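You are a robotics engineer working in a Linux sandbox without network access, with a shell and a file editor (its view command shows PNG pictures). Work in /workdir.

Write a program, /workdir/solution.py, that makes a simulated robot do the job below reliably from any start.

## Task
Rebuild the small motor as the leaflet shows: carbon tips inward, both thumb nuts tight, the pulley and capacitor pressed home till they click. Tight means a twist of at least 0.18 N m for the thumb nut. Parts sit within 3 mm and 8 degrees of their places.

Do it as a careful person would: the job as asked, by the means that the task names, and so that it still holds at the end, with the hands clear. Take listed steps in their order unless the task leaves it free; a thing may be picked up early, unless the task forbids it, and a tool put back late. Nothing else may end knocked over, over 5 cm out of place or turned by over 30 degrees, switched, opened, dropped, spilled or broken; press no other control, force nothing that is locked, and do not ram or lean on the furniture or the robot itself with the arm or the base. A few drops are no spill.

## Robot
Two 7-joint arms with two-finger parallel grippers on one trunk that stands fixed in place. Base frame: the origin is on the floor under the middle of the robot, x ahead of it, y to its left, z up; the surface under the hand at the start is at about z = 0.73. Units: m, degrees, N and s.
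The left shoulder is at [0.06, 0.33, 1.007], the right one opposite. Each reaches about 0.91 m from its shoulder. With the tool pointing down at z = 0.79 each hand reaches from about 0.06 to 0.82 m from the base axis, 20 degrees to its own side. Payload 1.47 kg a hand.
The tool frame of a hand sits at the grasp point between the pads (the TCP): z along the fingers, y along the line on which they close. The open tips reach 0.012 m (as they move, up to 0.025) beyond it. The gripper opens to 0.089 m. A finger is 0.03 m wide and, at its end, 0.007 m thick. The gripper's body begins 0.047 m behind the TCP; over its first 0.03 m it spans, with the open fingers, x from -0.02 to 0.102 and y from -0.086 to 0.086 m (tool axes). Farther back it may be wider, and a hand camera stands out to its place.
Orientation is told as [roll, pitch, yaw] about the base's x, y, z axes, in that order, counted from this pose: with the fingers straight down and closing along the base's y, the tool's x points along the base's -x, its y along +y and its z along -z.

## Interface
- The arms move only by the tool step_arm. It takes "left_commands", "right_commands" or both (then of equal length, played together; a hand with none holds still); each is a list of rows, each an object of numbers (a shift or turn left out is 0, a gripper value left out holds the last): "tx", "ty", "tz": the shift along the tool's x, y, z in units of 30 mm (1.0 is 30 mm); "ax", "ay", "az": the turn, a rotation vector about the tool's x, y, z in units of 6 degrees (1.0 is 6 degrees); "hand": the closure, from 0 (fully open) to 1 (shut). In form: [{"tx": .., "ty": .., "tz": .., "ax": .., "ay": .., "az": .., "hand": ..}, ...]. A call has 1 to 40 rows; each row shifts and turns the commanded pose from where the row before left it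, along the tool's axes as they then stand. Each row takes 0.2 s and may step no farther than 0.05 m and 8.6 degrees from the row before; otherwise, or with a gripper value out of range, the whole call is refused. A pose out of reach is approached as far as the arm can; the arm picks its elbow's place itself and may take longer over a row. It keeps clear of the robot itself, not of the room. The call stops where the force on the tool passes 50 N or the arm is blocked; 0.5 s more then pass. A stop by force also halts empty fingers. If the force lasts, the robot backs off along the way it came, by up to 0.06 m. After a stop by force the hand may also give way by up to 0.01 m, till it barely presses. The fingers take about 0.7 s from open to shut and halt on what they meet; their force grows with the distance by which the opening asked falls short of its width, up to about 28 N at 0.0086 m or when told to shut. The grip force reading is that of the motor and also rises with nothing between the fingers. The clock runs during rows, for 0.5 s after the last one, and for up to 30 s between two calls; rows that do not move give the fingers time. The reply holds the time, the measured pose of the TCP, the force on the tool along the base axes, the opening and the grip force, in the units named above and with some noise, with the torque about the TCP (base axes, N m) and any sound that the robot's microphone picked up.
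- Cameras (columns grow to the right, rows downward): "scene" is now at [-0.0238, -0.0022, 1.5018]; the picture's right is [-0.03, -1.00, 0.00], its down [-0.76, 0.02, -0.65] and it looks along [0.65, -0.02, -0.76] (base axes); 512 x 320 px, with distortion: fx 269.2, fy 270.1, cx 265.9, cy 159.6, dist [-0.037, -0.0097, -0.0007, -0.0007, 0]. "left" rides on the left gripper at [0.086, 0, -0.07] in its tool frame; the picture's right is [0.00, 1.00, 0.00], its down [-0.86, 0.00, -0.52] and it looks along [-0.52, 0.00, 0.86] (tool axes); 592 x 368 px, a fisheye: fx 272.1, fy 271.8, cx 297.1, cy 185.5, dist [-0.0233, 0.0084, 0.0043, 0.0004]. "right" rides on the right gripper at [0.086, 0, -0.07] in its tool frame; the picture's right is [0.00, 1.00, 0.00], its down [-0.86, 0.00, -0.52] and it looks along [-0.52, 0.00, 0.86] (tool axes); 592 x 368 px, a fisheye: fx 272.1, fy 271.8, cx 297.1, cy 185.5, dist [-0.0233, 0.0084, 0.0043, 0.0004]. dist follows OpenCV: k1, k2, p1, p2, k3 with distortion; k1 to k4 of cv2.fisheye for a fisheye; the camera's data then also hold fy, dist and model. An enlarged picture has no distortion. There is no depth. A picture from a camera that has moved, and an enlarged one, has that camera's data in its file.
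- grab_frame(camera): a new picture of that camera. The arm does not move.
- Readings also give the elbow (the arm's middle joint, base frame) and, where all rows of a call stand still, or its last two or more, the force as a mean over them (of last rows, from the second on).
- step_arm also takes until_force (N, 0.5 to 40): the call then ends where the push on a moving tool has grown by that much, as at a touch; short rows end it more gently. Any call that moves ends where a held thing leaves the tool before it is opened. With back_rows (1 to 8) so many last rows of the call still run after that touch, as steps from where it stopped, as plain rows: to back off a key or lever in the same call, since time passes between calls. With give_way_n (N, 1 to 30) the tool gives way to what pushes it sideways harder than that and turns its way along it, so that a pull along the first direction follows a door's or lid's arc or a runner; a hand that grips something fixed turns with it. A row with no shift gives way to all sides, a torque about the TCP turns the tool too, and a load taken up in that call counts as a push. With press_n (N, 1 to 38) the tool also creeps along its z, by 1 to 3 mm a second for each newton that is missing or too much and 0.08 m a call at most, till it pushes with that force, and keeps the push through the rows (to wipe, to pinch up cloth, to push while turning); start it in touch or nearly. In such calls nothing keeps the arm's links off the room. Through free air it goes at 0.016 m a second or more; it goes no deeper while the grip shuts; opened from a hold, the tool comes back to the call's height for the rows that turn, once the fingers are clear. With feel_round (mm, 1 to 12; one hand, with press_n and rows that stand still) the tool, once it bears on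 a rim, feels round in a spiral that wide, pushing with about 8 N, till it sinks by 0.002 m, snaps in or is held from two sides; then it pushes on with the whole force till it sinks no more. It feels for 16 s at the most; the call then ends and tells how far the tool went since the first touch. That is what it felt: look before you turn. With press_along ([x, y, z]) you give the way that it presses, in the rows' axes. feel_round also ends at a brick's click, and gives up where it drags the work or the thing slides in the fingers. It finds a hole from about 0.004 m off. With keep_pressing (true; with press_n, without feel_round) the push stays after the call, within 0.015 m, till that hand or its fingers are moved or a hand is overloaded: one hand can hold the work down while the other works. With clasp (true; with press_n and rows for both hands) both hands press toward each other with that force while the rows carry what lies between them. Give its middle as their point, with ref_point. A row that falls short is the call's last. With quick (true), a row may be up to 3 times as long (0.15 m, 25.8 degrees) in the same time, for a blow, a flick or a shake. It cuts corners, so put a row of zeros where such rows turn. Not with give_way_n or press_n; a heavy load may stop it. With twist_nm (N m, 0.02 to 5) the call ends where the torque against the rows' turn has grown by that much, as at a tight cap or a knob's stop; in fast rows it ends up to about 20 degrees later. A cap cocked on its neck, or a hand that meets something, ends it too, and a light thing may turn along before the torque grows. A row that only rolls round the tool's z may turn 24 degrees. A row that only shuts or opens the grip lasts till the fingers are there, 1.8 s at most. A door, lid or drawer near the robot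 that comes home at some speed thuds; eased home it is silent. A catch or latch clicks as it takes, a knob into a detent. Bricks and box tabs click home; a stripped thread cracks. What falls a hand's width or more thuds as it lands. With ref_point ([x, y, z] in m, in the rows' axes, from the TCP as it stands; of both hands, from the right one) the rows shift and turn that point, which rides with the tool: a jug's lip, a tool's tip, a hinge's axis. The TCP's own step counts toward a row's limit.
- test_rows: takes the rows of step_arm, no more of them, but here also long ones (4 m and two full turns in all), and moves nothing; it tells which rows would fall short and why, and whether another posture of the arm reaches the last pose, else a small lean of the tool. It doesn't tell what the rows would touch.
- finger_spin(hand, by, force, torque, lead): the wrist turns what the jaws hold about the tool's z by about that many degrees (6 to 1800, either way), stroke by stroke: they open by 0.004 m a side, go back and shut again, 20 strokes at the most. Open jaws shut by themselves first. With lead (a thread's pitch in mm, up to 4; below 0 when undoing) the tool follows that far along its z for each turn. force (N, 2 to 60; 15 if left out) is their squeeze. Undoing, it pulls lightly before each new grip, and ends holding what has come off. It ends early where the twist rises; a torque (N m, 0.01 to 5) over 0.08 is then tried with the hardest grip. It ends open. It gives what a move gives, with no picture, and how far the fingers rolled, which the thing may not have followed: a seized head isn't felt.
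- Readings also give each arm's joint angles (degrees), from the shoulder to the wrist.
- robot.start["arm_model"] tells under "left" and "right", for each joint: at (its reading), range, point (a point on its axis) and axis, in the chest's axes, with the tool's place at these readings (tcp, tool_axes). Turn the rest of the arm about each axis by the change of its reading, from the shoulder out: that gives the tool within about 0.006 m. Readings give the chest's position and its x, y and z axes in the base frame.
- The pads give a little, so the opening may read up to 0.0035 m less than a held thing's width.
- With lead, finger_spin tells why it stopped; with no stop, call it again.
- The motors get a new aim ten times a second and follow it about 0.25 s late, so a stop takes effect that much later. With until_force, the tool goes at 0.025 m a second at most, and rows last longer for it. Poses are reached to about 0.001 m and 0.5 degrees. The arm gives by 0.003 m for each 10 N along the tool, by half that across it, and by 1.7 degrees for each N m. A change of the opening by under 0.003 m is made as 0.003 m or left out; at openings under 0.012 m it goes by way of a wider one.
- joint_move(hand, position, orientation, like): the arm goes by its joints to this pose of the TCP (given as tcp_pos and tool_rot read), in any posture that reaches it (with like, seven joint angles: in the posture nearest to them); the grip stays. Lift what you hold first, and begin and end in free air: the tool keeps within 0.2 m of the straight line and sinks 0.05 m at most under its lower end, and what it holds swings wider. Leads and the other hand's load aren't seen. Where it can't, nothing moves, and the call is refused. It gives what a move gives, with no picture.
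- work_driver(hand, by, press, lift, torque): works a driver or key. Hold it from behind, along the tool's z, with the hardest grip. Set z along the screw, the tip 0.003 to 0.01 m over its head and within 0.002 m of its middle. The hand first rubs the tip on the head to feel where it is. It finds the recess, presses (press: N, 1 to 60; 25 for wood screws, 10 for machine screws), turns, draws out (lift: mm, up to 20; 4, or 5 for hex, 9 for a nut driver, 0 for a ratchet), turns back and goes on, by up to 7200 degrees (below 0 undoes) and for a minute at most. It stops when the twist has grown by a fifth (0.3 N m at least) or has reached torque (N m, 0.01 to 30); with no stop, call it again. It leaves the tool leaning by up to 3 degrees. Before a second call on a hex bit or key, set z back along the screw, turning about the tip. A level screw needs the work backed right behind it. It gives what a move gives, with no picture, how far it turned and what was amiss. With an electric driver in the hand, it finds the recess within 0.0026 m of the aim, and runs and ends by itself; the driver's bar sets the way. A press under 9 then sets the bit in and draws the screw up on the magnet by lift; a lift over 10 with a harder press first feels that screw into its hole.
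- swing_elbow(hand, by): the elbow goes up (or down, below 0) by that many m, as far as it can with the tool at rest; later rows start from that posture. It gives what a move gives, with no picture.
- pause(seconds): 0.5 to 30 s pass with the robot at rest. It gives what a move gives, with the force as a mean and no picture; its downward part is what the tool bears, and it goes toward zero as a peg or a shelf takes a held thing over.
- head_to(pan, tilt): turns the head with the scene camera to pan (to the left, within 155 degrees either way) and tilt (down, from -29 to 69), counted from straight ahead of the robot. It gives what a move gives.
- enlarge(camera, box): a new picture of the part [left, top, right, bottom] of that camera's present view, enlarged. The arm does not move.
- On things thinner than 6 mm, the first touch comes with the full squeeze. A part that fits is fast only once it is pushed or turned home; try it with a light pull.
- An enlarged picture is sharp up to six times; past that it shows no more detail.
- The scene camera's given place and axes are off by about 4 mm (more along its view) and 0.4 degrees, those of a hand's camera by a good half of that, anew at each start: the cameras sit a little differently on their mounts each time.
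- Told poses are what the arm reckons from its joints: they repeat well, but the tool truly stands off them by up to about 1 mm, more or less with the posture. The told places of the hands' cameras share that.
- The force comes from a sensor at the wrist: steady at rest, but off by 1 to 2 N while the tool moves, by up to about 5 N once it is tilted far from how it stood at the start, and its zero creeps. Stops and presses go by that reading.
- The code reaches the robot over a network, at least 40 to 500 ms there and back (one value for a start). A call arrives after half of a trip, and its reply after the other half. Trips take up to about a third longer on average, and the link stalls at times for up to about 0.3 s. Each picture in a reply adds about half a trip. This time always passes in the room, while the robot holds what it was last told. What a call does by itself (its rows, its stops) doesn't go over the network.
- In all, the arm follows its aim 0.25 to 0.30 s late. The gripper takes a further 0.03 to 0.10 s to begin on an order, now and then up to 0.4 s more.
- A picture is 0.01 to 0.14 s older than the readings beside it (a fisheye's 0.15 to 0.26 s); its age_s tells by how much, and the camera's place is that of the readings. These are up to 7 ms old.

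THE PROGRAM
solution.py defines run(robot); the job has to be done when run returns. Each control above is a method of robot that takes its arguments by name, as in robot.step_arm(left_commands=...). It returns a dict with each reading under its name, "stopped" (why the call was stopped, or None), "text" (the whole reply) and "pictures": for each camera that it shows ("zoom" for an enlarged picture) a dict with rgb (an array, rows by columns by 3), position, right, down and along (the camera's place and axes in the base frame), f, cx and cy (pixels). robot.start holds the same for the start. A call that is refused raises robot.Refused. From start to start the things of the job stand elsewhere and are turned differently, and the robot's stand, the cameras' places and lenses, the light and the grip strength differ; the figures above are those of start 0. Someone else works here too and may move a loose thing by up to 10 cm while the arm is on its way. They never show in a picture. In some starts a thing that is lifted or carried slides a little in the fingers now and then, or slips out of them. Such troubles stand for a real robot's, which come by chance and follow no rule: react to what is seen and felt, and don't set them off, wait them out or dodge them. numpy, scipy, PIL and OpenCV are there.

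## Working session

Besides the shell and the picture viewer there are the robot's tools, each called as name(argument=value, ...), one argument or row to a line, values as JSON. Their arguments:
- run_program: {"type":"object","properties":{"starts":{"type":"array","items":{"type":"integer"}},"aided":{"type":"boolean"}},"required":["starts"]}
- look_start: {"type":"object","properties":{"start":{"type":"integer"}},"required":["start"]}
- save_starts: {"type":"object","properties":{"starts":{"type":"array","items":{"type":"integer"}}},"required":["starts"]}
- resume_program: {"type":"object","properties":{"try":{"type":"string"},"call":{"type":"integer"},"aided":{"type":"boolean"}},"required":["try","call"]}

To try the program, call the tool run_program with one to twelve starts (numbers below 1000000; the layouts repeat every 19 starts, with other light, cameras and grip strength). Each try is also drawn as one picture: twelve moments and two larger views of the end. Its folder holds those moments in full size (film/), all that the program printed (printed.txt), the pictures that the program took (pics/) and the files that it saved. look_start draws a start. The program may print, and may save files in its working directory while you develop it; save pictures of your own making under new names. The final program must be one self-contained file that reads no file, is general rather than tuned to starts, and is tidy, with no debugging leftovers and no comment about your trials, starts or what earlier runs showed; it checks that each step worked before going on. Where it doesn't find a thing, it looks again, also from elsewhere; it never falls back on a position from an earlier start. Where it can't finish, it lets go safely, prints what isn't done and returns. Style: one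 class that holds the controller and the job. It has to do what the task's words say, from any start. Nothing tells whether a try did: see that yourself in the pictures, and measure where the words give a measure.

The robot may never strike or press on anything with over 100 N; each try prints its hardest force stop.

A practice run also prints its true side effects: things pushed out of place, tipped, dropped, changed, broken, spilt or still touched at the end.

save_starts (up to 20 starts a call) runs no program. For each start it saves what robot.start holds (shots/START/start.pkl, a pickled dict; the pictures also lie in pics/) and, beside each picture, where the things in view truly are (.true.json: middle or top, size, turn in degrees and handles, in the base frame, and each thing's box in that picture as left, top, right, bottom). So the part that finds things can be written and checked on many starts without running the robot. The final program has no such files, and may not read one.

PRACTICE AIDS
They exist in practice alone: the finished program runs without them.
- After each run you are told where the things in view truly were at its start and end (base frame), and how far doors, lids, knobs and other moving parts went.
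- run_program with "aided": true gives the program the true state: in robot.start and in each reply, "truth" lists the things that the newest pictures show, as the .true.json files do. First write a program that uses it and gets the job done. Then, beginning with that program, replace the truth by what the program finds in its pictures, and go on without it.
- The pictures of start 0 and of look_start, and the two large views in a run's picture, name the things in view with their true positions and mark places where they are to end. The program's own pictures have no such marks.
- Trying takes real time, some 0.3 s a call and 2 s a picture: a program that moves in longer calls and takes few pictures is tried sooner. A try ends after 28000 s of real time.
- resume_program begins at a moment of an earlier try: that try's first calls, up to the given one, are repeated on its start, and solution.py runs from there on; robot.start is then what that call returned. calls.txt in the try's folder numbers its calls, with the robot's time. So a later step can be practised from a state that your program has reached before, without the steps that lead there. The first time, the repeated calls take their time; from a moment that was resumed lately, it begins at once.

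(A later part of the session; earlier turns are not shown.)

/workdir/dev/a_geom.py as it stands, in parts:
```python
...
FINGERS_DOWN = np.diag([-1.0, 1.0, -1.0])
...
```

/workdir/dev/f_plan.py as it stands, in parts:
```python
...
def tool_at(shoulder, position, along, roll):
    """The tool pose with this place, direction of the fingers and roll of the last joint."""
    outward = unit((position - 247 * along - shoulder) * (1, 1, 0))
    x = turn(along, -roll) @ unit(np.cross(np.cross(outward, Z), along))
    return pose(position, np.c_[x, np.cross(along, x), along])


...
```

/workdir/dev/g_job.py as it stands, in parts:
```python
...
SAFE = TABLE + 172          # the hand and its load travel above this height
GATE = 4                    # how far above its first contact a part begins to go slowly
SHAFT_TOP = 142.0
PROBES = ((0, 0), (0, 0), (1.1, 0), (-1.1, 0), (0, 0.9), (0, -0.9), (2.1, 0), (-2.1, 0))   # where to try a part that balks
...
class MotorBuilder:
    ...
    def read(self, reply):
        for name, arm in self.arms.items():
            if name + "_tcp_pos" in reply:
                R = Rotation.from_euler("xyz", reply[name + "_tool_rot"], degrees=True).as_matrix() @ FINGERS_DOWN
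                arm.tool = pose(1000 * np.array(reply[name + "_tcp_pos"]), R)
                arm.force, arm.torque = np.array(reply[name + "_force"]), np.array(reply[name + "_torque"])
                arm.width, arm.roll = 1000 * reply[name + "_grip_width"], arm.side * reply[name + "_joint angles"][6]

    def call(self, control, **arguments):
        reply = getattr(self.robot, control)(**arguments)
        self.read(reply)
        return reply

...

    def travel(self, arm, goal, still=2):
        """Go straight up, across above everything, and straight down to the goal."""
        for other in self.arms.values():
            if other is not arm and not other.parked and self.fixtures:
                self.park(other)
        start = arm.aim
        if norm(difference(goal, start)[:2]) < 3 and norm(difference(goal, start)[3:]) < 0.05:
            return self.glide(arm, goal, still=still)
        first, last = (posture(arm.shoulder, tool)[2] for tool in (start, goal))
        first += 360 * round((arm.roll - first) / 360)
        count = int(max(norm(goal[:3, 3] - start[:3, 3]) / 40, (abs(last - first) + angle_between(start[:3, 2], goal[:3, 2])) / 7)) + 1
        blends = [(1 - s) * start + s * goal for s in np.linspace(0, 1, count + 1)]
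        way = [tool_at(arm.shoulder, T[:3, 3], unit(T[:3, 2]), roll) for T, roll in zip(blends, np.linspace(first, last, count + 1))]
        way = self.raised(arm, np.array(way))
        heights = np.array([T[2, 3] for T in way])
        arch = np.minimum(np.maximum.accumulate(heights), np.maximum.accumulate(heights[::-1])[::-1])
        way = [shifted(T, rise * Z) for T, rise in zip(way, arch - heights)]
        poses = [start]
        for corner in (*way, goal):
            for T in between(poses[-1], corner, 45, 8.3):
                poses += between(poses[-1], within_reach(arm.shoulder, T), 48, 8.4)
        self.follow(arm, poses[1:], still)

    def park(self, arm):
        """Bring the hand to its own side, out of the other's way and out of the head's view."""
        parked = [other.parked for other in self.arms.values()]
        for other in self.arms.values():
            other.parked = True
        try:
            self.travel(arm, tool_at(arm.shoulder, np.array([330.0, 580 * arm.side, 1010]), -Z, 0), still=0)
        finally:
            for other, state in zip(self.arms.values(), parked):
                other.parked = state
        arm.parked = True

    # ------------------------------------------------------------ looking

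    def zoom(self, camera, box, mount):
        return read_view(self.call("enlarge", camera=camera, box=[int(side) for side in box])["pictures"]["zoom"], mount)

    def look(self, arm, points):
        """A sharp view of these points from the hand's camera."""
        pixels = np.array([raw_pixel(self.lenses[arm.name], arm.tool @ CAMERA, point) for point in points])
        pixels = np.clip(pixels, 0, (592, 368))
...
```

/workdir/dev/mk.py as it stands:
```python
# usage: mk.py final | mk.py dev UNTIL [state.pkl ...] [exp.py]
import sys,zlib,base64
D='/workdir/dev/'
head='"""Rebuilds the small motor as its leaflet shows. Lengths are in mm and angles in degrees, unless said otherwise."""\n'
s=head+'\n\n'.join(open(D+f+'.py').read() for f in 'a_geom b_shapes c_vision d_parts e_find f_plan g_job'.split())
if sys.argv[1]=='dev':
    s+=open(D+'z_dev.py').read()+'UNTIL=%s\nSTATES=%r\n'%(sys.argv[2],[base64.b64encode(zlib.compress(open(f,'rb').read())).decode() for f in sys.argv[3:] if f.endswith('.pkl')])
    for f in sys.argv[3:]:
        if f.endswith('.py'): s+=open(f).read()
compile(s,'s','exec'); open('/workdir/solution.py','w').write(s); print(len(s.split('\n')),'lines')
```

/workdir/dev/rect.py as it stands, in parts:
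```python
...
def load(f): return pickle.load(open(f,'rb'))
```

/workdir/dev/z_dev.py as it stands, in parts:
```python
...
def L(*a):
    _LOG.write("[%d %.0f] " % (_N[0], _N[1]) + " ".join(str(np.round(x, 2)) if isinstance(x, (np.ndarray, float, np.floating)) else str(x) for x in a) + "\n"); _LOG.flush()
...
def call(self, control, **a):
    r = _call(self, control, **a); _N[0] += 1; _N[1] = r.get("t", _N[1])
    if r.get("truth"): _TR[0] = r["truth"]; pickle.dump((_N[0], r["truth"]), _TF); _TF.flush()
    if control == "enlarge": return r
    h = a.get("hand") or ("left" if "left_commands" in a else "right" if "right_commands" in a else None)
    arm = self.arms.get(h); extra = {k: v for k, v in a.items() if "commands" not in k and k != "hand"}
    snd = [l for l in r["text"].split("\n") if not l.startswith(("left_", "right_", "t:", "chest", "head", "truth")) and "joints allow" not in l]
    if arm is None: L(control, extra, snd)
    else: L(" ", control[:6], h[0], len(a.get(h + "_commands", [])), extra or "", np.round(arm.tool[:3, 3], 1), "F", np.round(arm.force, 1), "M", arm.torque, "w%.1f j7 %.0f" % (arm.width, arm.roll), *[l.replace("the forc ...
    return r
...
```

```bash
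cd /workdir; cat runs/016_start0/log.txt | grep -av "plan \|view \|off " | cut -c1-200 | head -150
```

```text
[48 0] ==== STEP 1 plate call 48
[49 135]   step_a r 19  [ 328.1 -579.6 1008.5] F [ 0.  -0.5  0.2] M [ 0.07  0.   -0.01] w34.8 j7 11
[50 138]   step_a l 13  [510.8 534.4 918.3] F [-0.8 -0.2 -0.4] M [ 0.04 -0.12  0.01] w88.8 j7 -60
[51 138]     note plate sc1.18 [540.5 317.6 747.5] z[0. 0. 1.] ERR[ 0.5 -2.4 -3.5] tilt 0.0/0
[52 145]   step_a l 17  [581.2 317.2 803.1] F [ 0.1 -0.2  0.3] M [ 0.02  0.01 -0.01] w30.8 j7 4
[53 145]     note plate sc0.90 [540.6 320.  750.6] z[ 0. -0.  1.] ERR[ 0.6  0.  -0.4] tilt 0.0/0
[54 148]   step_a l 2  [581.2 320.5 803.3] F [-0.3  0.1  0. ] M [-0.01 -0.04  0.  ] w30.8 j7 4
[55 150]   step_a l 8 {'until_force': 6} [581.3 319.8 771.1] F [0.  0.  0.4] M [ 0.   -0.01  0.  ] w30.8 j7 5
[56 151]   step_a l 1  [581.5 319.7 771.4] F [ 0.1 -0.2  0.6] M [-0.01  0.02  0.  ] w22.0 j7 5
[57 158]   step_a l 33  [587.3  -0.2 901.7] F [-0.3  0.  -0.3] M [ 0.01 -0.03  0.  ] w22.0 j7 -124
[58 158]     fit register base sup0.75 sc1.04 [605.6  -0.4 743. ] z[0. 0. 1.] yaw-90.2 d [ 1.2 -0.6 -0.2] [-0.   0.  -0.1]
[59 158]     held sup0.75 sc0.94
[59 158]     sight plate [-2.2 -0.3 -0.3] [ 0.  -0.6  0.4] ERR[ 0.2 -0.7 -0.4] tilt 0.5/1
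[60 161]   step_a l 1  [563.4   0.2 901.3] F [-0.1 -0.2  0. ] M [0.02 0.02 0.  ] w22.0 j7 -123
[61 162]   step_a l 2  [563.3  -0.2 897.4] F [-0.5  0.1  0.1] M [-0.01 -0.03  0.  ] w22.0 j7 -122
[62 163]   step_a l 2  [562.1  -0.  898.4] F [ 0.2 -0.2 -0.4] M [0.02 0.03 0.  ] w22.0 j7 -122
[63 164]   step_a l 2  [563.4  -0.4 898.3] F [-0.4 -0.2 -0.5] M [ 0.03 -0.06  0.  ] w22.0 j7 -122
[64 171]   step_a l 32 {'until_force': 6} [563.2  -0.  784.6] F [-1.1 -0.4  0.2] M [ 0.05 -0.02  0.03] w22.0 j7 -113 stopped in row 32 (left hand): FORCE
[64 171]     SHORT 0.77 gate 108.6 lift 0.0 probe 0 0
[65 173]   step_a l 1  [563.2   0.1 784.7] F [-0.4 -0.4  0.2] M [ 0.07 -0.04  0.02] w26.0 j7 -113
[66 175]   step_a l 8  [562.3  -0.5 929.6] F [-0.5  0.  -0.1] M [ 0.   -0.06  0.  ] w26.0 j7 -125
[67 175]     fit register base sup0.75 sc1.08 [605.7  -0.2 742.9] z[0.001 0.    1.   ] yaw-90.2 d [ 0.1  0.2 -0. ] [0. 0. 0.]
[67 175]     fit put plate sup0.91 sc1.23 [606.5  -0.2 759. ] z[-0.001  0.001  1.   ] yaw-90.1 d [0.8 0.1 0.1] [-0.1 -0.1  0.1]
[67 175] ==== STEP 2 holder call 67
[68 185]   step_a l 35  [507.4 450.4 932.7] F [-0.1 -0.4 -0.3] M [ 0.06 -0.02  0.03] w26.0 j7 -80
[69 185]     note holder sc1.18 [454.5 245.1 750. ] z[ 0. -0.  1.] ERR[1.5 2.1 3. ] tilt 0.0/0
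[70 192]   step_a l 16  [466.5 239.1 809.1] F [-0.1 -0.3  0.5] M [0.05 0.   0.  ] w21.2 j7 -8
[71 192]     note holder sc1.06 [454.2 243.  747.4] z[-0.  0.  1.] ERR[ 1.2 -0.   0.4] tilt 0.0/0
[72 194]   step_a l 2  [466.4 236.8 809. ] F [-0.2 -0.1  0.3] M [ 0.01 -0.02  0.  ] w21.2 j7 -6
[73 197]   step_a l 9 {'until_force': 6} [466.8 237.  770.9] F [0.  0.  0.3] M [ 0.    0.01 -0.01] w21.2 j7 1
[74 198]   step_a l 1  [467.  237.  770.9] F [-0.2 -0.3  0.1] M [ 0.05 -0.03  0.  ] w12.0 j7 2
[75 202]   step_a l 15  [621.8  -0.4 907.5] F [-0.1 -0.4  0.2] M [0.07 0.   0.01] w12.0 j7 44
[76 202]     fit register base sup0.80 sc1.03 [605.4  -0.6 743.3] z[0.001 0.001 1.   ] yaw-90.2 d [-0.3 -0.4  0.3] [-0.1 -0.   0. ]
[77 202]     held sup0.90 sc1.12
[77 202]     sight holder [-0.6  0.2  0.1] [-0.2  0.  -0.1] ERR[ 1.1 -0.6 -1. ] tilt 0.1/0
[78 204]   step_a l 1  [647.   -1.8 908.5] F [-0.4 -0.4  0.5] M [ 0.05 -0.04  0.  ] w12.0 j7 41
[79 206]   step_a l 8  [647.6  -0.7 805.9] F [-0.1 -0.3  0. ] M [ 0.05 -0.01  0.  ] w12.0 j7 43
[80 207]   step_a l 2  [646.9  -0.8 806.5] F [-0.1 -0.1  0. ] M [ 0.01 -0.01  0.  ] w12.0 j7 43
[81 210]   step_a l 9 {'until_force': 6} [647.6  -0.  796.7] F [-0.9  0.6  3. ] M [ 0.04  0.09 -0.01] w12.0 j7 43
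[81 210]     SHORT 0.46 gate 4.0 lift 0.0 probe 0 0
[82 211]   step_a l 1  [647.3  -0.1 794.5] F [0.  0.  0.5] M [-0.01  0.01  0.01] w16.0 j7 43
[83 213]   step_a l 8  [647.3  -0.5 927.9] F [-0.2 -0.4  0.3] M [ 0.05 -0.01  0.  ] w16.0 j7 41
[84 213]     fit register base sup0.80 sc1.03 [605.5  -0.5 743.3] z[0.001 0.001 1.   ] yaw-90.2 d [0.1 0.1 0.1] [ 0.  0. -0.]
[84 213]     fit put holder sup0.92 sc1.16 [635.7  -0.3 763.7] z[ 0.003 -0.011  1.   ] yaw90.0 d [-0.1  0.3 -0.6] [0.7 0.1 0.2]
[84 213] ==== STEP 3 holder call 84
[85 220]   step_a l 25  [425.6 200.1 933.2] F [-0.5 -0.4 -0.3] M [ 0.08 -0.05 -0.05] w16.0 j7 146
[86 220]     note holder sc1.22 [615.3 292.6 750. ] z[0. 0. 1.] ERR[-1.7 -1.4  3. ] tilt 0.0/0
[87 227]   step_a l 13  [617.7 283.7 811.4] F [-0.3 -0.2  0.4] M [ 0.01 -0.03 -0.02] w21.2 j7 130
[88 227]     note holder sc1.24 [617.9 294.4 747.4] z[-0.  0.  1.] ERR[0.9 0.4 0.4] tilt 0.0/0
[89 229]   step_a l 2  [621.1 284.9 811.4] F [-0.1 -0.6 -0.1] M [ 0.09 -0.02 -0.01] w21.2 j7 130
[90 231]   step_a l 10 {'until_force': 6} [620.8 285.  772. ] F [-0.5 -0.4  0.4] M [ 0.04 -0.08 -0.03] w21.2 j7 132
[91 232]   step_a l 1  [620.9 285.  772.3] F [-0.6 -0.4  0.7] M [ 0.04 -0.1  -0.03] w12.0 j7 132
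[92 238]   step_a l 22  [543.   -0.5 910.1] F [-0.1 -0.4 -0.2] M [0.05 0.   0.01] w12.0 j7 56
[93 238]     fit register base sup0.86 sc1.14 [605.3  -0.7 742.8] z[0.003 0.    1.   ] yaw-90.2 d [-0.2 -0.2 -0.5] [0.  0.1 0. ]
[94 238]     held sup0.94 sc1.06
[94 238]     sight holder [0.9 0.1 0.3] [0.1 1.9 0.1] ERR[0.7 0.3 0.2] tilt 1.8/0
[95 240]   step_a l 1  [568.3  -0.1 909.7] F [ 0.2 -0.4  0. ] M [0.06 0.03 0.01] w12.0 j7 54
[96 242]   step_a l 8  [568.8  -0.8 807.2] F [-0.6 -0.2 -0.1] M [ 0.03 -0.07  0.01] w12.0 j7 61
[97 244]   step_a l 2  [569.   -0.6 807.5] F [-0.6  0.  -0.1] M [ 0.   -0.07  0.  ] w12.0 j7 61
[98 245]   step_a l 2  [567.8  -0.7 808.4] F [-0.3 -0.2 -0.2] M [ 0.04 -0.03  0.  ] w12.0 j7 61
[99 247]   step_a l 9 {'until_force': 6} [569.5  -0.2 798.5] F [-0.3  0.   4.7] M [ 0.09 -0.12  0.03] w12.0 j7 62
[99 247]     SHORT 0.84 gate 4.0 lift 0.0 probe 0 0
[100 249]   step_a l 1  [569.3  -0.1 798.5] F [-0.5 -0.3  0.2] M [ 0.05 -0.06  0.01] w16.0 j7 62
[101 251]   step_a l 8  [568.4  -0.5 929.4] F [-0.1 -0.4  0.1] M [ 0.05 -0.01  0.01] w16.0 j7 52
[102 251]     fit register base sup0.85 sc1.12 [605.2  -0.9 742.8] z[0.001 0.002 1.   ] yaw-90.2 d [-0.  -0.2 -0.1] [-0.1 -0.1 -0. ]
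[102 251]     fit put holder sup0.93 sc1.23 [575.3  -0.4 762.3] z[-0.034 -0.008  0.999] yaw-90.6 d [ 0.3  0.3 -1.5] [ 0.6 -2.  -0.4]
[102 251] ==== STEP 4 sleeve call 102
[103 260]   step_a l 15  [669.1  37.4 931.9] F [-0.1 -0.7  0.2] M [0.1  0.01 0.04] w16.0 j7 2
[104 260]     note sleeve sc1.24 [ 562.9 -145.4  755.9] z[ 0.  0. -1.] ERR[1.9 1.6 1.9] tilt 180.0/0
[105 266]   step_a l 13  [ 557.3 -138.6  805.6] F [-0.5 -0.1  0.1] M [ 0.02 -0.06  0.03] w23.2 j7 31
[106 266]     note sleeve sc1.07 [ 562.3 -147.   754.2] z[ 0. -0. -1.] ERR[ 1.3 -0.   0.2] tilt 180.0/0
[107 269]   step_a l 2  [ 554.  -138.8  805.8] F [-0.3  0.   0.5] M [0.03 0.   0.02] w23.2 j7 31
[108 271]   step_a l 8 {'until_force': 6} [ 554.5 -138.3  774.4] F [-0.3 -0.5  0.5] M [0.1  0.   0.04] w23.2 j7 34
[109 273]   step_a l 1  [ 554.5 -138.3  774.5] F [-0.2 -0.5  0.6] M [ 0.09 -0.01  0.04] w13.6 j7 34
[110 276]   step_a l 14  [574.5  57.8 911. ] F [-0.1 -0.5  0.2] M [0.07 0.01 0.04] w13.6 j7 18
[111 276]     fit register base sup0.74 sc0.94 [605.6  -0.6 742.9] z[0.003 0.001 1.   ] yaw-90.1 d [0.3 0.3 0.2] [0.  0.1 0.1]
[112 276]     held sup0.86 sc0.92
[112 276]     sight sleeve [ 0.3 -0.1 -0. ] [-0.1 -0.4 -0.1] ERR[ 1.7 -0.1  0.8] tilt 179.2/1
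[113 278]   step_a l 1  [595.6  45.3 911.2] F [-0.1 -0.1  0.4] M [0.03 0.02 0.01] w13.6 j7 21
[114 279]   step_a l 2  [595.3  44.9 908.9] F [-0.1 -0.2  0.3] M [0.05 0.01 0.02] w13.6 j7 21
[115 280]   step_a l 2  [595.4  46.1 907.7] F [ 0.  -0.2  0.4] M [0.05 0.04 0.01] w13.6 j7 21
[116 282]   step_a l 2  [596.2  45.2 908.6] F [ 0.  -0.4  0.3] M [0.06 0.02 0.03] w13.6 j7 21
[117 289]   step_a l 31 {'until_force': 6} [595.4  44.9 800.3] F [-1.6  0.3  5. ] M [ 0.08 -0.03  0.06] w13.6 j7 40
[117 289]     SHORT 1.32 gate 103.6 lift 0.0 probe 0 0
[118 290]   step_a l 1  [595.2  44.9 800.2] F [-0.6 -0.5  0.1] M [ 0.07 -0.06  0.07] w18.4 j7 40
[119 292]   step_a l 8  [594.6  44.8 931.9] F [-0.2 -0.4 -0.2] M [ 0.04 -0.03  0.04] w18.4 j7 17
[120 292]     fit register base sup0.78 sc1.09 [605.5  -0.5 743.2] z[0.001 0.    1.   ] yaw-90.1 d [-0.1  0.2  0.2] [ 0.  -0.1 -0. ]
[120 292]     fit put sleeve sup0.88 sc1.06 [605.8  39.2 797.8] z[ 0.003 -0.005 -1.   ] yaw-165.1 d [ 0.2 -0.3  3.7] [-0.3 -0.2  0. ]
[120 292] ==== STEP 5 sleeve call 120
[121 301]   step_a l 18  [ 329.6  580.9 1010.7] F [-0.2  0.   0.5] M [ 0.   -0.02  0.01] w18.4 j7 -8
[122 306]   step_a r 23  [608.1 118.6 930.7] F [ 0.1 -0.3  0.1] M [0.03 0.01 0.  ] w34.8 j7 -16
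[123 306]     note sleeve sc1.18 [470.1 278.2 756.2] z[ 0. -0. -1.] ERR[ 1.1 -0.8  2.2] tilt 180.0/0
[124 310]   step_a r 13  [532.1 199.8 932.2] F [-0.1 -0.3  0.2] M [ 0.02 -0.01  0.  ] w22.8 j7 -34 right hand out of reach, approached as far as the arm can: row 5 (row 5: joint 1 at its end (1 is at 
[124 310] !!!! SETBACK the right hand does not get where it should
[124 310] Traceback (most recent call last):
  File "solution.py", line 1773, in run
    else: b.run()
          ~~~~~^^
  File "solution.py", line 1667, in run
    self.fit(place)
    ~~~~~~~~^^^^^^^
  File "solution.py", line 1759, in fit
    return _fit(self, place)
  File "solution.py", line 1661, in fit
    arm, leave = self.pick(part, place)
                 ~~~~~~~~~^^^^^^^^^^^^^
  File "solution.py", line 1531, in pick
    self.travel(arm, hover)
    ~~~~~~~~~~~^^^^^^^^^^^^
  File "solution.py", line 1313, in travel
    self.follow(arm, poses[1:], still)
    ~~~~~~~~~~~^^^^^^^^^^^^^^^^^^^^^^^
  File "solution.py", line 1267, in follow
    raise RuntimeError(f"the {arm.name} hand does not get where it should")
<run_path>.RuntimeError: the right hand does not get where it should
```

```bash
cd /workdir && grep -a "out of reach" runs/016_start0/log.txt | cut -c100-900; grep -a "plan " runs/016_start0/log.txt | tail -8; python - <<'E'
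import pickle,numpy as np
s=pickle.load(open('shots/0/start.pkl','rb'))
for j in s['arm_model']['right']['joints'] if 'joints' in s['arm_model']['right'] else s['arm_model']['right']: print(j)
print({k:v for k,v in s['arm_model']['right'].items() if k!='joints'})
print([j['range'] for j in s['arm_model']['left']['joints']])
E
tail -5 runs/016_start0/calls.txt | cut -c1-300
```

```text
right hand out of reach, approached as far as the arm can: row 5 (row 5: joint 1 at its end (1 is at the shoulder); short by 0.008 m and 0.0 degrees)
[102 251]     plan sleeve 2.0 left w 14 [12.  0. 35.] yaw-221 lean30 roll-0 c0.3 l0.0 | yaw-210 lean30 roll0 c0.8 l0.0 
[104 260]     plan sleeve 1.3 left w 14 [ 9.  0. 30.] yaw-227 lean30 roll-0 c0.3 l0.0 | yaw-225 lean30 roll0 c1.0 l0.4 
[106 266]     plan sleeve 2.0 left w 14 [12.  0. 35.] yaw-227 lean30 roll-0 c0.3 l0.0 | yaw-210 lean30 roll0 c0.8 l0.0 
[120 292]     plan sleeve 2.2 right w 14 [12.  0. 35.] yaw-99 lean30 roll1 c0.5 l0.0 | yaw-150 lean30 roll-0 c0.8 l0.0 
[120 292]     plan sleeve 2.0 right w 14 [12.  0. 35.] yaw-129 lean30 roll-0 c0.3 l0.0 | yaw-150 lean30 roll-0 c0.8 l0.0 
[120 292]     plan sleeve 6.1 left w 14 [23.  0. 21.] yaw-89 lean-14 roll0 c0.5 l0.0 | yaw-150 lean75 roll-0 c3.1 l1.3 
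[120 292]     plan sleeve 2.0 right w 14 [12.  0. 35.] yaw-129 lean30 roll-0 c0.3 l0.0 | yaw-150 lean30 roll-0 c0.8 l0.0 
[123 306]     plan sleeve 1.3 right w 14 [ 9.  0. 30.] yaw-124 lean30 roll0 c0.3 l0.0 | yaw-120 lean30 roll-0 c1.0 l0.4 
at
range
point
axis
slides
tcp
tool_axes
{'at': [77.88, -37.11, -43.56, 119.8, -24.69, 88.87, -138.76], 'range': [[-175.0, 175.0], [-116.0, 118.0], [-175.0, 175.0], [-3.0, 181.0], [-175.0, 175.0], [-95.0, 178.0], [-175.0, 175.0]], 'point': [[0.06, -0.33, 0.0], [0.06, -0.33, 0.0], [0.0229, -0.5028, 0.2337], [0.0646, -0.4808, 0.2566], [0.3446, -0.2789, 0.3213], [0.3446, -0.2789, 0.3213], [0.4022, -0.2289, 0.2245]], 'axis': [[0.0, 0.0, 1.0], [-0.9777, 0.21, 0.0], [-0.1267, -0.5899, 0.7975], [-0.5931, 0.6895, 0.4157], [0.7529, 0.6579, -0.017], [-0.658, 0.753, -0.0021], [0.0035, 0.0003, -1.0]], 'slides': [False, False, False, False, False, False, False], 'tcp': [0.4027, -0.2288, 0.0747], 'tool_axes': [[-1.0, 0.0015, -0.0035], [0.0015, 1.0, 0.0003], [0.0035, 0.0003, -1.0]]}
120 292.8 s enlarge
121 300.6 s step_arm
122 306.0 s step_arm
123 306.2 s enlarge
124 310.3 s step_armTraceback (most recent call last):
  File "<stdin>", line 5, in <module>
KeyError: 'joints'
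```

```bash
cd /workdir && python - <<'E'
import pickle,numpy as np
for k in range(0,19,2):
    s=pickle.load(open('shots/%d/start.pkl'%k,'rb'))
    print(k,np.round(s['left_joint angles']).astype(int),np.round(s['right_joint angles']).astype(int),s['left_elbow'],s['right_elbow'])
s=pickle.load(open('shots/0/start.pkl','rb')); print(s['arm_model']['left'])
E
cat > /tmp/e2.py <<'E'
def experiment(b):
    def J(arm,r,t): L("J",t,arm.name,np.round(r[arm.name+"_joint angles"]),r[arm.name+"_elbow"],np.round(arm.tool[:3,3]))
    for arm in b.arms.values():
        s=arm.side
        for mode in (0,1):
            b.park(arm); J(arm,b.call("pause",seconds=0.5),"parked")
            if mode:
                for like in ([s*40,10,0,70,0,60,0],[-s*40,10,0,70,0,60,0]):
                    try:
                        r=b.call("pause",seconds=0.5)
                        r=b.call("joint_move",hand=arm.name,position=r[arm.name+"_tcp_pos"],orientation=r[arm.name+"_tool_rot"],like=like); arm.aim=arm.tool; J(arm,r,"moved %s"%like); break
                    except b.robot.Refused as e: L("REFUSED",e)
            for p in ((600,300),(600,0),(500,-200),(450,-280),(400,0),(330,580)):
                try: b.travel(arm,tool_at(arm.shoulder,np.array([p[0],s*p[1],930.]),-Z,0),0)
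                except _RuntimeError: pass
                J(arm,b.call("pause",seconds=0.5),p)
E
python dev/mk.py dev 19 runs/011_start0/state00.pkl /tmp/e2.py
```

```text
0 [  40  -10  -13  119   -2   71 -152] [  78  -37  -44  120  -25   89 -139] [0.0649, 0.3411, 1.3039] [0.0649, -0.4808, 1.2639]
2 [  39  -18  -15  123   -5   75 -154] [  84  -25  -50  118  -20   80 -139] [0.0361, 0.367, 1.301] [0.091, -0.4289, 1.2861]
4 [  25    5   13  103   -1   71 -142] [-61 -20  41 115  13  81 156] [0.1259, 0.286, 1.2939] [0.0589, -0.2588, 1.2961]
6 [  53  -25  -27  119  -11   83 -151] [  78  -15  -60  122  -14   66 -155] [0.031, 0.4079, 1.2932] [0.0941, -0.388, 1.297]
8 [  27   -6    2  112    0   74 -151] [  78  -34  -45  120  -24   86 -139] [0.078, 0.3182, 1.3041] [0.0691, -0.4699, 1.2699]
10 [  60  -29  -33  120  -16   85 -148] [  29    1    5  110    0   70 -146] [0.0341, 0.4349, 1.2839] [0.107, -0.2991, 1.2989]
12 [  38  -18  -14  116   -4   82 -155] [  83  -19  -50  118  -15   75 -142] [0.0339, 0.3669, 1.3011] [0.0931, -0.3961, 1.2948]
14 [  28   -5    3  113    0   72 -150] [  88  -40  -61  128  -35   77 -137] [0.0839, 0.3149, 1.303] [0.101, -0.4991, 1.2479]
16 [  76  -19  -53  118  -15   74 -151] [  79  -33  -46  120  -23   85 -139] [0.085, 0.402, 1.295] [0.0728, -0.4638, 1.2719]
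18 [-22 -17 -27 121  -8  74 134] [ 10  12 -47 104   9  69 140] [0.0122, 0.3361, 1.3011] [0.1589, -0.3521, 1.2869]
{'at': [40.21, -10.53, -12.8, 118.97, -2.43, 71.31, -151.63], 'range': [[-175.0, 175.0], [-116.0, 118.0], [-175.0, 175.0], [-3.0, 181.0], [-175.0, 175.0], [-95.0, 178.0], [-175.0, 175.0]], 'point': [[0.06, 0.33, 0.0], [0.06, 0.33, 0.0], [0.0191, 0.3646, 0.2881], [0.065, 0.341, 0.2974], [0.3739, 0.1778, 0.2611], [0.3739, 0.1778, 0.2611], [0.4407, 0.1416, 0.1641]], 'axis': [[0.0, 0.0, -1.0], [0.6455, 0.7637, 0.0], [0.1396, -0.118, -0.9832], [0.4631, 0.8854, -0.0405], [-0.8333, 0.4505, 0.3202], [0.4755, 0.8797, -0.0004], [0.0, 0.0005, 1.0]], 'slides': [False, False, False, False, False, False, False], 'tcp': [0.4407, 0.1415, 0.0143], 'tool_axes': [[-1.0, 0.0004, 0.0], [0.0004, 1.0, -0.0005], [0.0, -0.0005, -1.0]]}
1796 lines
```

resume_program(
  try="011_start0",
  call=31,
)

```text
start 0: the program ran to its end; ended at 209 s after 61 calls; force stops 0; side effects: none; picture: runs/017_start0/film.png
truly, at the start (base frame, m): ball bearing middle [0.518, 0.108, 0.734], turned -177.0 degrees; ball bearing middle [0.519, -0.193, 0.745], turned -19.0 degrees; brush plate middle [0.54, 0.32, 0.751], turned -90.0 degrees; brush holder middle [0.453, 0.243, 0.747], turned -115.0 degrees; brush holder middle [0.617, 0.294, 0.747], turned -164.0 degrees; spacer sleeve middle [0.653, 0.414, 0.736], turned 0.0 degrees; spacer sleeve middle [0.469, 0.279, 0.754], turned 172.0 degrees; spacer sleeve middle [0.475, -0.157, 0.754], turned -131.0 degrees; spacer sleeve middle [0.561, -0.147, 0.754], turned -105.0 degrees; small stator middle [0.721, 0.29, 0.762], turned -169.0 degrees; wound rotor middle [0.739, -0.289, 0.8], turned -25.0 degrees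; cooling fan middle [0.664, -0.344, 0.748], turned -91.0 degrees; bearing bracket middle [0.563, -0.304, 0.753], turned 91.0 degrees; washer middle [0.529, -0.241, 0.748], turned -91.0 degrees; washer middle [0.528, -0.291, 0.748], turned -91.0 degrees; thumb nut middle [0.469, -0.231, 0.747], turned 105.0 degrees
truly, at the end (base frame, m): ball bearing middle [0.518, 0.108, 0.734], turned -177.0 degrees; ball bearing middle [0.519, -0.193, 0.745], turned -19.0 degrees; brush plate middle [0.54, 0.32, 0.751], turned -90.0 degrees; brush holder middle [0.453, 0.243, 0.747], turned -115.0 degrees; brush holder middle [0.617, 0.294, 0.747], turned -164.0 degrees; spacer sleeve middle [0.653, 0.414, 0.736], turned 0.0 degrees; spacer sleeve middle [0.469, 0.279, 0.754], turned 172.0 degrees; spacer sleeve middle [0.475, -0.157, 0.754], turned -131.0 degrees; spacer sleeve middle [0.561, -0.147, 0.754], turned -105.0 degrees; small stator middle [0.721, 0.29, 0.762], turned -169.0 degrees; wound rotor middle [0.739, -0.289, 0.8], turned -25.0 degrees; cooling fan middle [0.664, -0.344, 0.748], turned -91.0 degrees; bearing bracket middle [0.563, -0.304, 0.753], turned 91.0 degrees; washer middle [0.529, -0.241, 0.748], turned -91.0 degrees; washer middle [0.528, -0.291, 0.748], turned -91.0 degrees; thumb nut middle [0.469, -0.231, 0.747], turned 105.0 degrees
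[54] the left hand does not get where it should
[56] the left hand does not get where it should
built 0 t 208.9 calls 92 cpu 1
```

```bash
cd /workdir && grep -a "J \|REFU\|reach\|joint_\|Error" runs/017_start0/log.txt | cut -c1-330
```

```text
[33 97] J parked left [-40. -21.  -3. 131.  -1.  70.   1.] [0.0152, 0.2961, 1.2989] [ 330.  580. 1007.]
[35 102] J (600, 300) left [-14.  16.  19. 104.  -6.  61.   4.] [0.19, 0.344, 1.2742] [601. 300. 927.]
[37 106] J (600, 0) left [ 12.  38.  29.  75. -18.  72.   9.] [0.265, 0.261, 1.211] [600.  -0. 928.]
[39 110] J (500, -200) left [ 38.  54.  29.  47. -24.  83.   8.] [0.253, 0.1479, 1.1421] [ 500. -200.  928.]
[41 113] J (450, -280) left [ 48.  60.  29.  36. -24.  88.   7.] [0.2259, 0.1081, 1.1161] [ 436. -258.  928.]
[43 117] J (400, 0) left [  7.   4.  38. 120.  -3.  57.   2.] [0.116, 0.2909, 1.297] [400.   0. 928.]
[45 122] J (330, 580) left [-37. -17.  -5. 141.  -2.  56.   1.] [0.0289, 0.3121, 1.303] [331. 580. 927.]
[47 125] J parked left [-39. -21.  -3. 131.  -1.  70.   1.] [0.0159, 0.2971, 1.3002] [ 332.  580. 1007.]
[49 128]   joint_ l 0 {'position': [0.3315, 0.5801, 1.007], 'orientation': [0.0, 0.0, -137.3], 'like': [40, 10, 0, 70, 0, 60, 0]} [ 331.5  580.2 1007. ] F [ 0.1 -0.4 -0.2] M [0.06 0.01 0.01] w88.8 j7 30
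[49 128] J moved [40, 10, 0, 70, 0, 60, 0] left [ 27. -42. -54. 129. -33.  80.  30.] [-0.074, 0.4451, 1.2459] [ 332.  580. 1007.]
[51 132] J (600, 300) left [ 129.  -30. -115.  103.  -29.   67.   20.] [0.2008, 0.4279, 1.25] [598. 298. 929.]
[53 137] J (600, 0) left [ 176.  -48. -121.   73.  -40.   80.   21.] [0.3001, 0.3032, 1.1811] [598.  -1. 930.]
[54 138]   step_a l 8  [575.3 -45.3 930. ] F [ 0.3  0.4 -0.2] M [-0.04  0.05  0.  ] w88.8 j7 29 left hand out of reach, approached as far as the arm can: row 3 (row 3: joint 1 at its end (1 is at the shoulder); short by 0.025 m and 2.0 degrees)
[55 139] J (500, -200) left [176. -68. -92.  68. -68.  96.  29.] [0.3359, 0.2979, 1.1151] [576. -45. 930.]
[56 140]   step_a l 9  [575.8 -46.4 930. ] F [ 0.3 -0.1  0. ] M [0.02 0.06 0.  ] w88.8 j7 29 left hand out of reach, approached as far as the arm can: row 2 (row 2: joint 1 at its end (1 is at the shoulder); short by 0.037 m and 3.0 degrees)
[57 142] J (450, -280) left [176. -68. -93.  68. -68.  96.  29.] [0.3361, 0.297, 1.115] [576. -46. 930.]
[59 145] J (400, 0) left [150. -65. -78. 115. -62.  89.  43.] [0.3109, 0.4171, 1.1408] [399.   0. 929.]
[61 151] J (330, 580) left [ 55. -89. -62. 134. -69. 109.  56.] [-0.0691, 0.5959, 1.037] [328. 580. 926.]
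[63 153] J parked right [-10. -24. -28. 131. -12.  71.  10.] [-0.021, -0.3401, 1.2928] [ 330. -580. 1009.]
[66 159] J (600, 300) right [ 12.  15. -10. 104.   3.  61.  -2.] [0.186, -0.3118, 1.2761] [ 600. -299.  930.]
[68 163] J (600, 0) right [29. 34.  4. 76. -2. 70.  1.] [0.2399, -0.226, 1.2201] [600.   1. 931.]
[70 166] J (500, -200) right [47. 52.  7. 46. -6. 82.  2.] [0.2341, -0.133, 1.1469] [499. 200. 930.]
[72 170] J (450, -280) right [55. 57.  8. 37. -7. 86.  2.] [0.2131, -0.103, 1.1241] [436. 258. 931.]
[74 173] J (400, 0) right [ 38.   3.   6. 120.  -0.  57.   0.] [0.1099, -0.2842, 1.297] [400.   0. 930.]
[76 179] J (330, 580) right [ -7. -20. -34. 140. -13.  57.  11.] [-0.0051, -0.3521, 1.2971] [ 331. -580.  929.]
[78 181] J parked right [ -7. -25. -30. 130. -13.  72.  12.] [-0.0241, -0.3461, 1.2921] [ 331. -580. 1009.]
[80 184]   joint_ r 0 {'position': [0.3311, -0.5801, 1.0089], 'orientation': [-0.1, 0.0, 137.3], 'like': [-40, 10, 0, 70, 0, 60, 0]} [ 331.  -580.3 1008.5] F [ 0.  -0.5  0.3] M [ 0.08 -0.01  0.  ] w88.8 j7 1
[80 184] J moved [-40, 10, 0, 70, 0, 60, 0] right [-44. -21.   1. 131.   1.  70.  -1.] [0.0211, -0.2899, 1.299] [ 331. -580. 1008.]
[82 188] J (600, 300) right [-17.  17.  23. 104.  -7.  61.   5.] [0.1909, -0.3499, 1.2741] [ 600. -300.  930.]
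[84 193] J (600, 0) right [ 10.  38.  31.  75. -20.  72.  11.] [0.2679, -0.2649, 1.21] [601.  -0. 929.]
[86 196] J (500, -200) right [ 38.  56.  31.  44. -26.  85.   9.] [0.254, -0.144, 1.1349] [502. 200. 929.]
[88 199] J (450, -280) right [ 48.  61.  31.  34. -26.  89.   7.] [0.2261, -0.1059, 1.111] [438. 258. 929.]
[90 203] J (400, 0) right [  3.   4.  41. 120.  -3.  57.   2.] [0.1192, -0.2918, 1.2959] [401.  -0. 929.]
[92 209] J (330, 580) right [-42. -17.  -1. 140.  -0.  57.   0.] [0.0341, -0.3068, 1.3028] [ 331. -581.  931.]
```

```bash
cd /workdir/dev && export OMP_NUM_THREADS=1 && python - <<'E'
s=open('g_job.py').read()
s=s.replace('''                arm.width, arm.roll = 1000 * reply[name + "_grip_width"], arm.side * reply[name + "_joint angles"][6]
''','''                arm.width, arm.joints = 1000 * reply[name + "_grip_width"], reply[name + "_joint angles"]
''')
a=s.index('    def travel(self'); b=s.index('        start = arm.aim\n')
s=s[:a]+'''    def travel(self, arm, goal, still=2):
        """Go to the goal, once the other hand is out of the way and this arm is not twisted."""
        for other in self.arms.values():
            if not other.parked and (other is not arm or (abs(arm.joints[2]) > 55 and not arm.load)):
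                self.park(other)
        self.cross(arm, goal, still)

    def cross(self, arm, goal, still):
        """Go straight up, across above everything, and straight down to the goal."""
'''+s[b:]
s=s.replace('round((arm.roll - first) / 360)','round((arm.side * arm.joints[6] - first) / 360)')
a=s.index('    def park(self'); b=s.index('    # ------------------------------------------------------------ looking')
s=s[:a]+'''    def park(self, arm):
        """Bring the hand to its own side, out of the other's way and out of the head's view, with the elbow up."""
        goal = tool_at(arm.shoulder, np.array([330.0, 580 * arm.side, 1010]), -Z, 0)
        self.cross(arm, goal, still=0)
        if abs(arm.joints[2]) > 20 or abs(arm.joints[4]) > 40:
            angles = Rotation.from_matrix(goal[:3, :3] @ FINGERS_DOWN).as_euler("xyz", degrees=True)
            self.call("joint_move", hand=arm.name, position=(goal[:3, 3] / 1000).tolist(), orientation=angles.tolist(), like=ELBOW_UP)
            arm.aim = goal
        arm.parked = True

'''+s[b:]
s=s.replace('GATE = 4                    # how far above its first contact a part begins to go slowly\n','ELBOW_UP = [-43, -21, 0, 131, 0, 70, 0]\n')
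open('g_job.py','w').write(s)
s=open('z_dev.py').read()
s=s.replace('''"w%.1f j7 %.0f" % (arm.width, arm.roll)''','''"w%.1f j%.0f,%.0f" % (arm.width, arm.joints[2], arm.joints[6])''')
open('z_dev.py','w').write(s)
E
cat > /workdir/dev/lg.sh <<'E'
#!/bin/bash
# lg.sh RUN [from-step [to-step]] : compact log without plain moves
awk -v a=${2:-0} -v b=${3:-99} '/==== STEP/{k=$5} (k=="" && a==0)||(k!="" && k>=a && k<=b)' /workdir/runs/$1/log.txt | grep -av "  view \|   off \|^  File\|^    \(self\|return\|~\|else\|raise\)\|^  *[~^]" | awk '!/step_a [lr] [0-9]+  \[/ || /stopped|reach|sound|heard/' | awk '/ plan /{p=$0;next} /==== STEP/{p=""} /until_force/&&p{print p;p=""} {print}' | sed 's/  */ /g; s/M \[[^]]*\]//; s/\[ /[/g' | cut -c1-${W:-210}
E
chmod +x /workdir/dev/lg.sh; cd /workdir && python dev/mk.py dev 19 runs/016_start0/state05.pkl
```

```text
1782 lines
```

resume_program(
  try="016_start0",
  call=120,
  aided=true,
)

```text
start 0: the program ran to its end; ended at 761 s after 219 calls; force stops 0; side effects: none; picture: runs/018_start0/film.png
truly, at the start (base frame, m): ball bearing middle [0.518, 0.108, 0.734], turned -177.0 degrees; ball bearing middle [0.519, -0.193, 0.745], turned -19.0 degrees; brush plate middle [0.54, 0.32, 0.751], turned -90.0 degrees; brush holder middle [0.453, 0.243, 0.747], turned -115.0 degrees; brush holder middle [0.617, 0.294, 0.747], turned -164.0 degrees; spacer sleeve middle [0.653, 0.414, 0.736], turned 0.0 degrees; spacer sleeve middle [0.469, 0.279, 0.754], turned 172.0 degrees; spacer sleeve middle [0.475, -0.157, 0.754], turned -131.0 degrees; spacer sleeve middle [0.561, -0.147, 0.754], turned -105.0 degrees; small stator middle [0.721, 0.29, 0.762], turned -169.0 degrees; wound rotor middle [0.739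, -0.289, 0.8], turned -25.0 degrees; cooling fan middle [0.664, -0.344, 0.748], turned -91.0 degrees; bearing bracket middle [0.563, -0.304, 0.753], turned 91.0 degrees; washer middle [0.529, -0.241, 0.748], turned -91.0 degrees; washer middle [0.528, -0.291, 0.748], turned -91.0 degrees; thumb nut middle [0.469, -0.231, 0.747], turned 105.0 degrees
truly, at the end (base frame, m): ball bearing middle [0.605, 0.0, 0.748], turned 110.0 degrees; ball bearing middle [0.585, -0.232, 0.743], turned -27.0 degrees; brush plate middle [0.605, 0.0, 0.764], turned 90.0 degrees; brush holder middle [0.632, 0.0, 0.773], turned -90.0 degrees; brush holder middle [0.578, 0.0, 0.773], turned 90.0 degrees; spacer sleeve middle [0.605, -0.041, 0.834], turned -174.0 degrees; spacer sleeve middle [0.605, -0.04, 0.78], turned 142.0 degrees; spacer sleeve middle [0.605, 0.04, 0.834], turned -160.0 degrees; spacer sleeve middle [0.605, 0.04, 0.78], turned -89.0 degrees; small stator middle [0.605, 0.0, 0.807], turned 90.0 degrees; wound rotor middle [0.605, 0.0, 0.815], turned 5.0 degrees; cooling fan middle [0.605, 0.0, 0.839], turned -31.0 degrees; bearing bracket middle [0.605, 0.0, 0.855], turned -90.0 degrees; washer middle [0.605, 0.04, 0.858], turned 64.0 degrees; washer middle [0.605, -0.04, 0.858], turned -66.0 degrees; thumb nut middle [0.468, -0.231, 0.747], turned 105.0 degrees
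[339] the bearing has been moved
Traceback (most recent call last):
  File "solution.py", line 1775, in run
    else: b.run()
          ~~~~~^^
  File "solution.py", line 1669, in run
    self.fit(place)
    ~~~~~~~~^^^^^^^
  File "solution.py", line 1761, in fit
    return _fit(self, place)
  File "solution.py", line 1663, in fit
    arm, leave = self.pick(part, place)
                 ~~~~~~~~~^^^^^^^^^^^^^
  File "solution.py", line 1537, in pick
    raise RuntimeError(f"the {part.kind} has been moved")
<run_path>.RuntimeError: the bearing has been moved

built 14 t 760.7 calls 339 cpu 60
```

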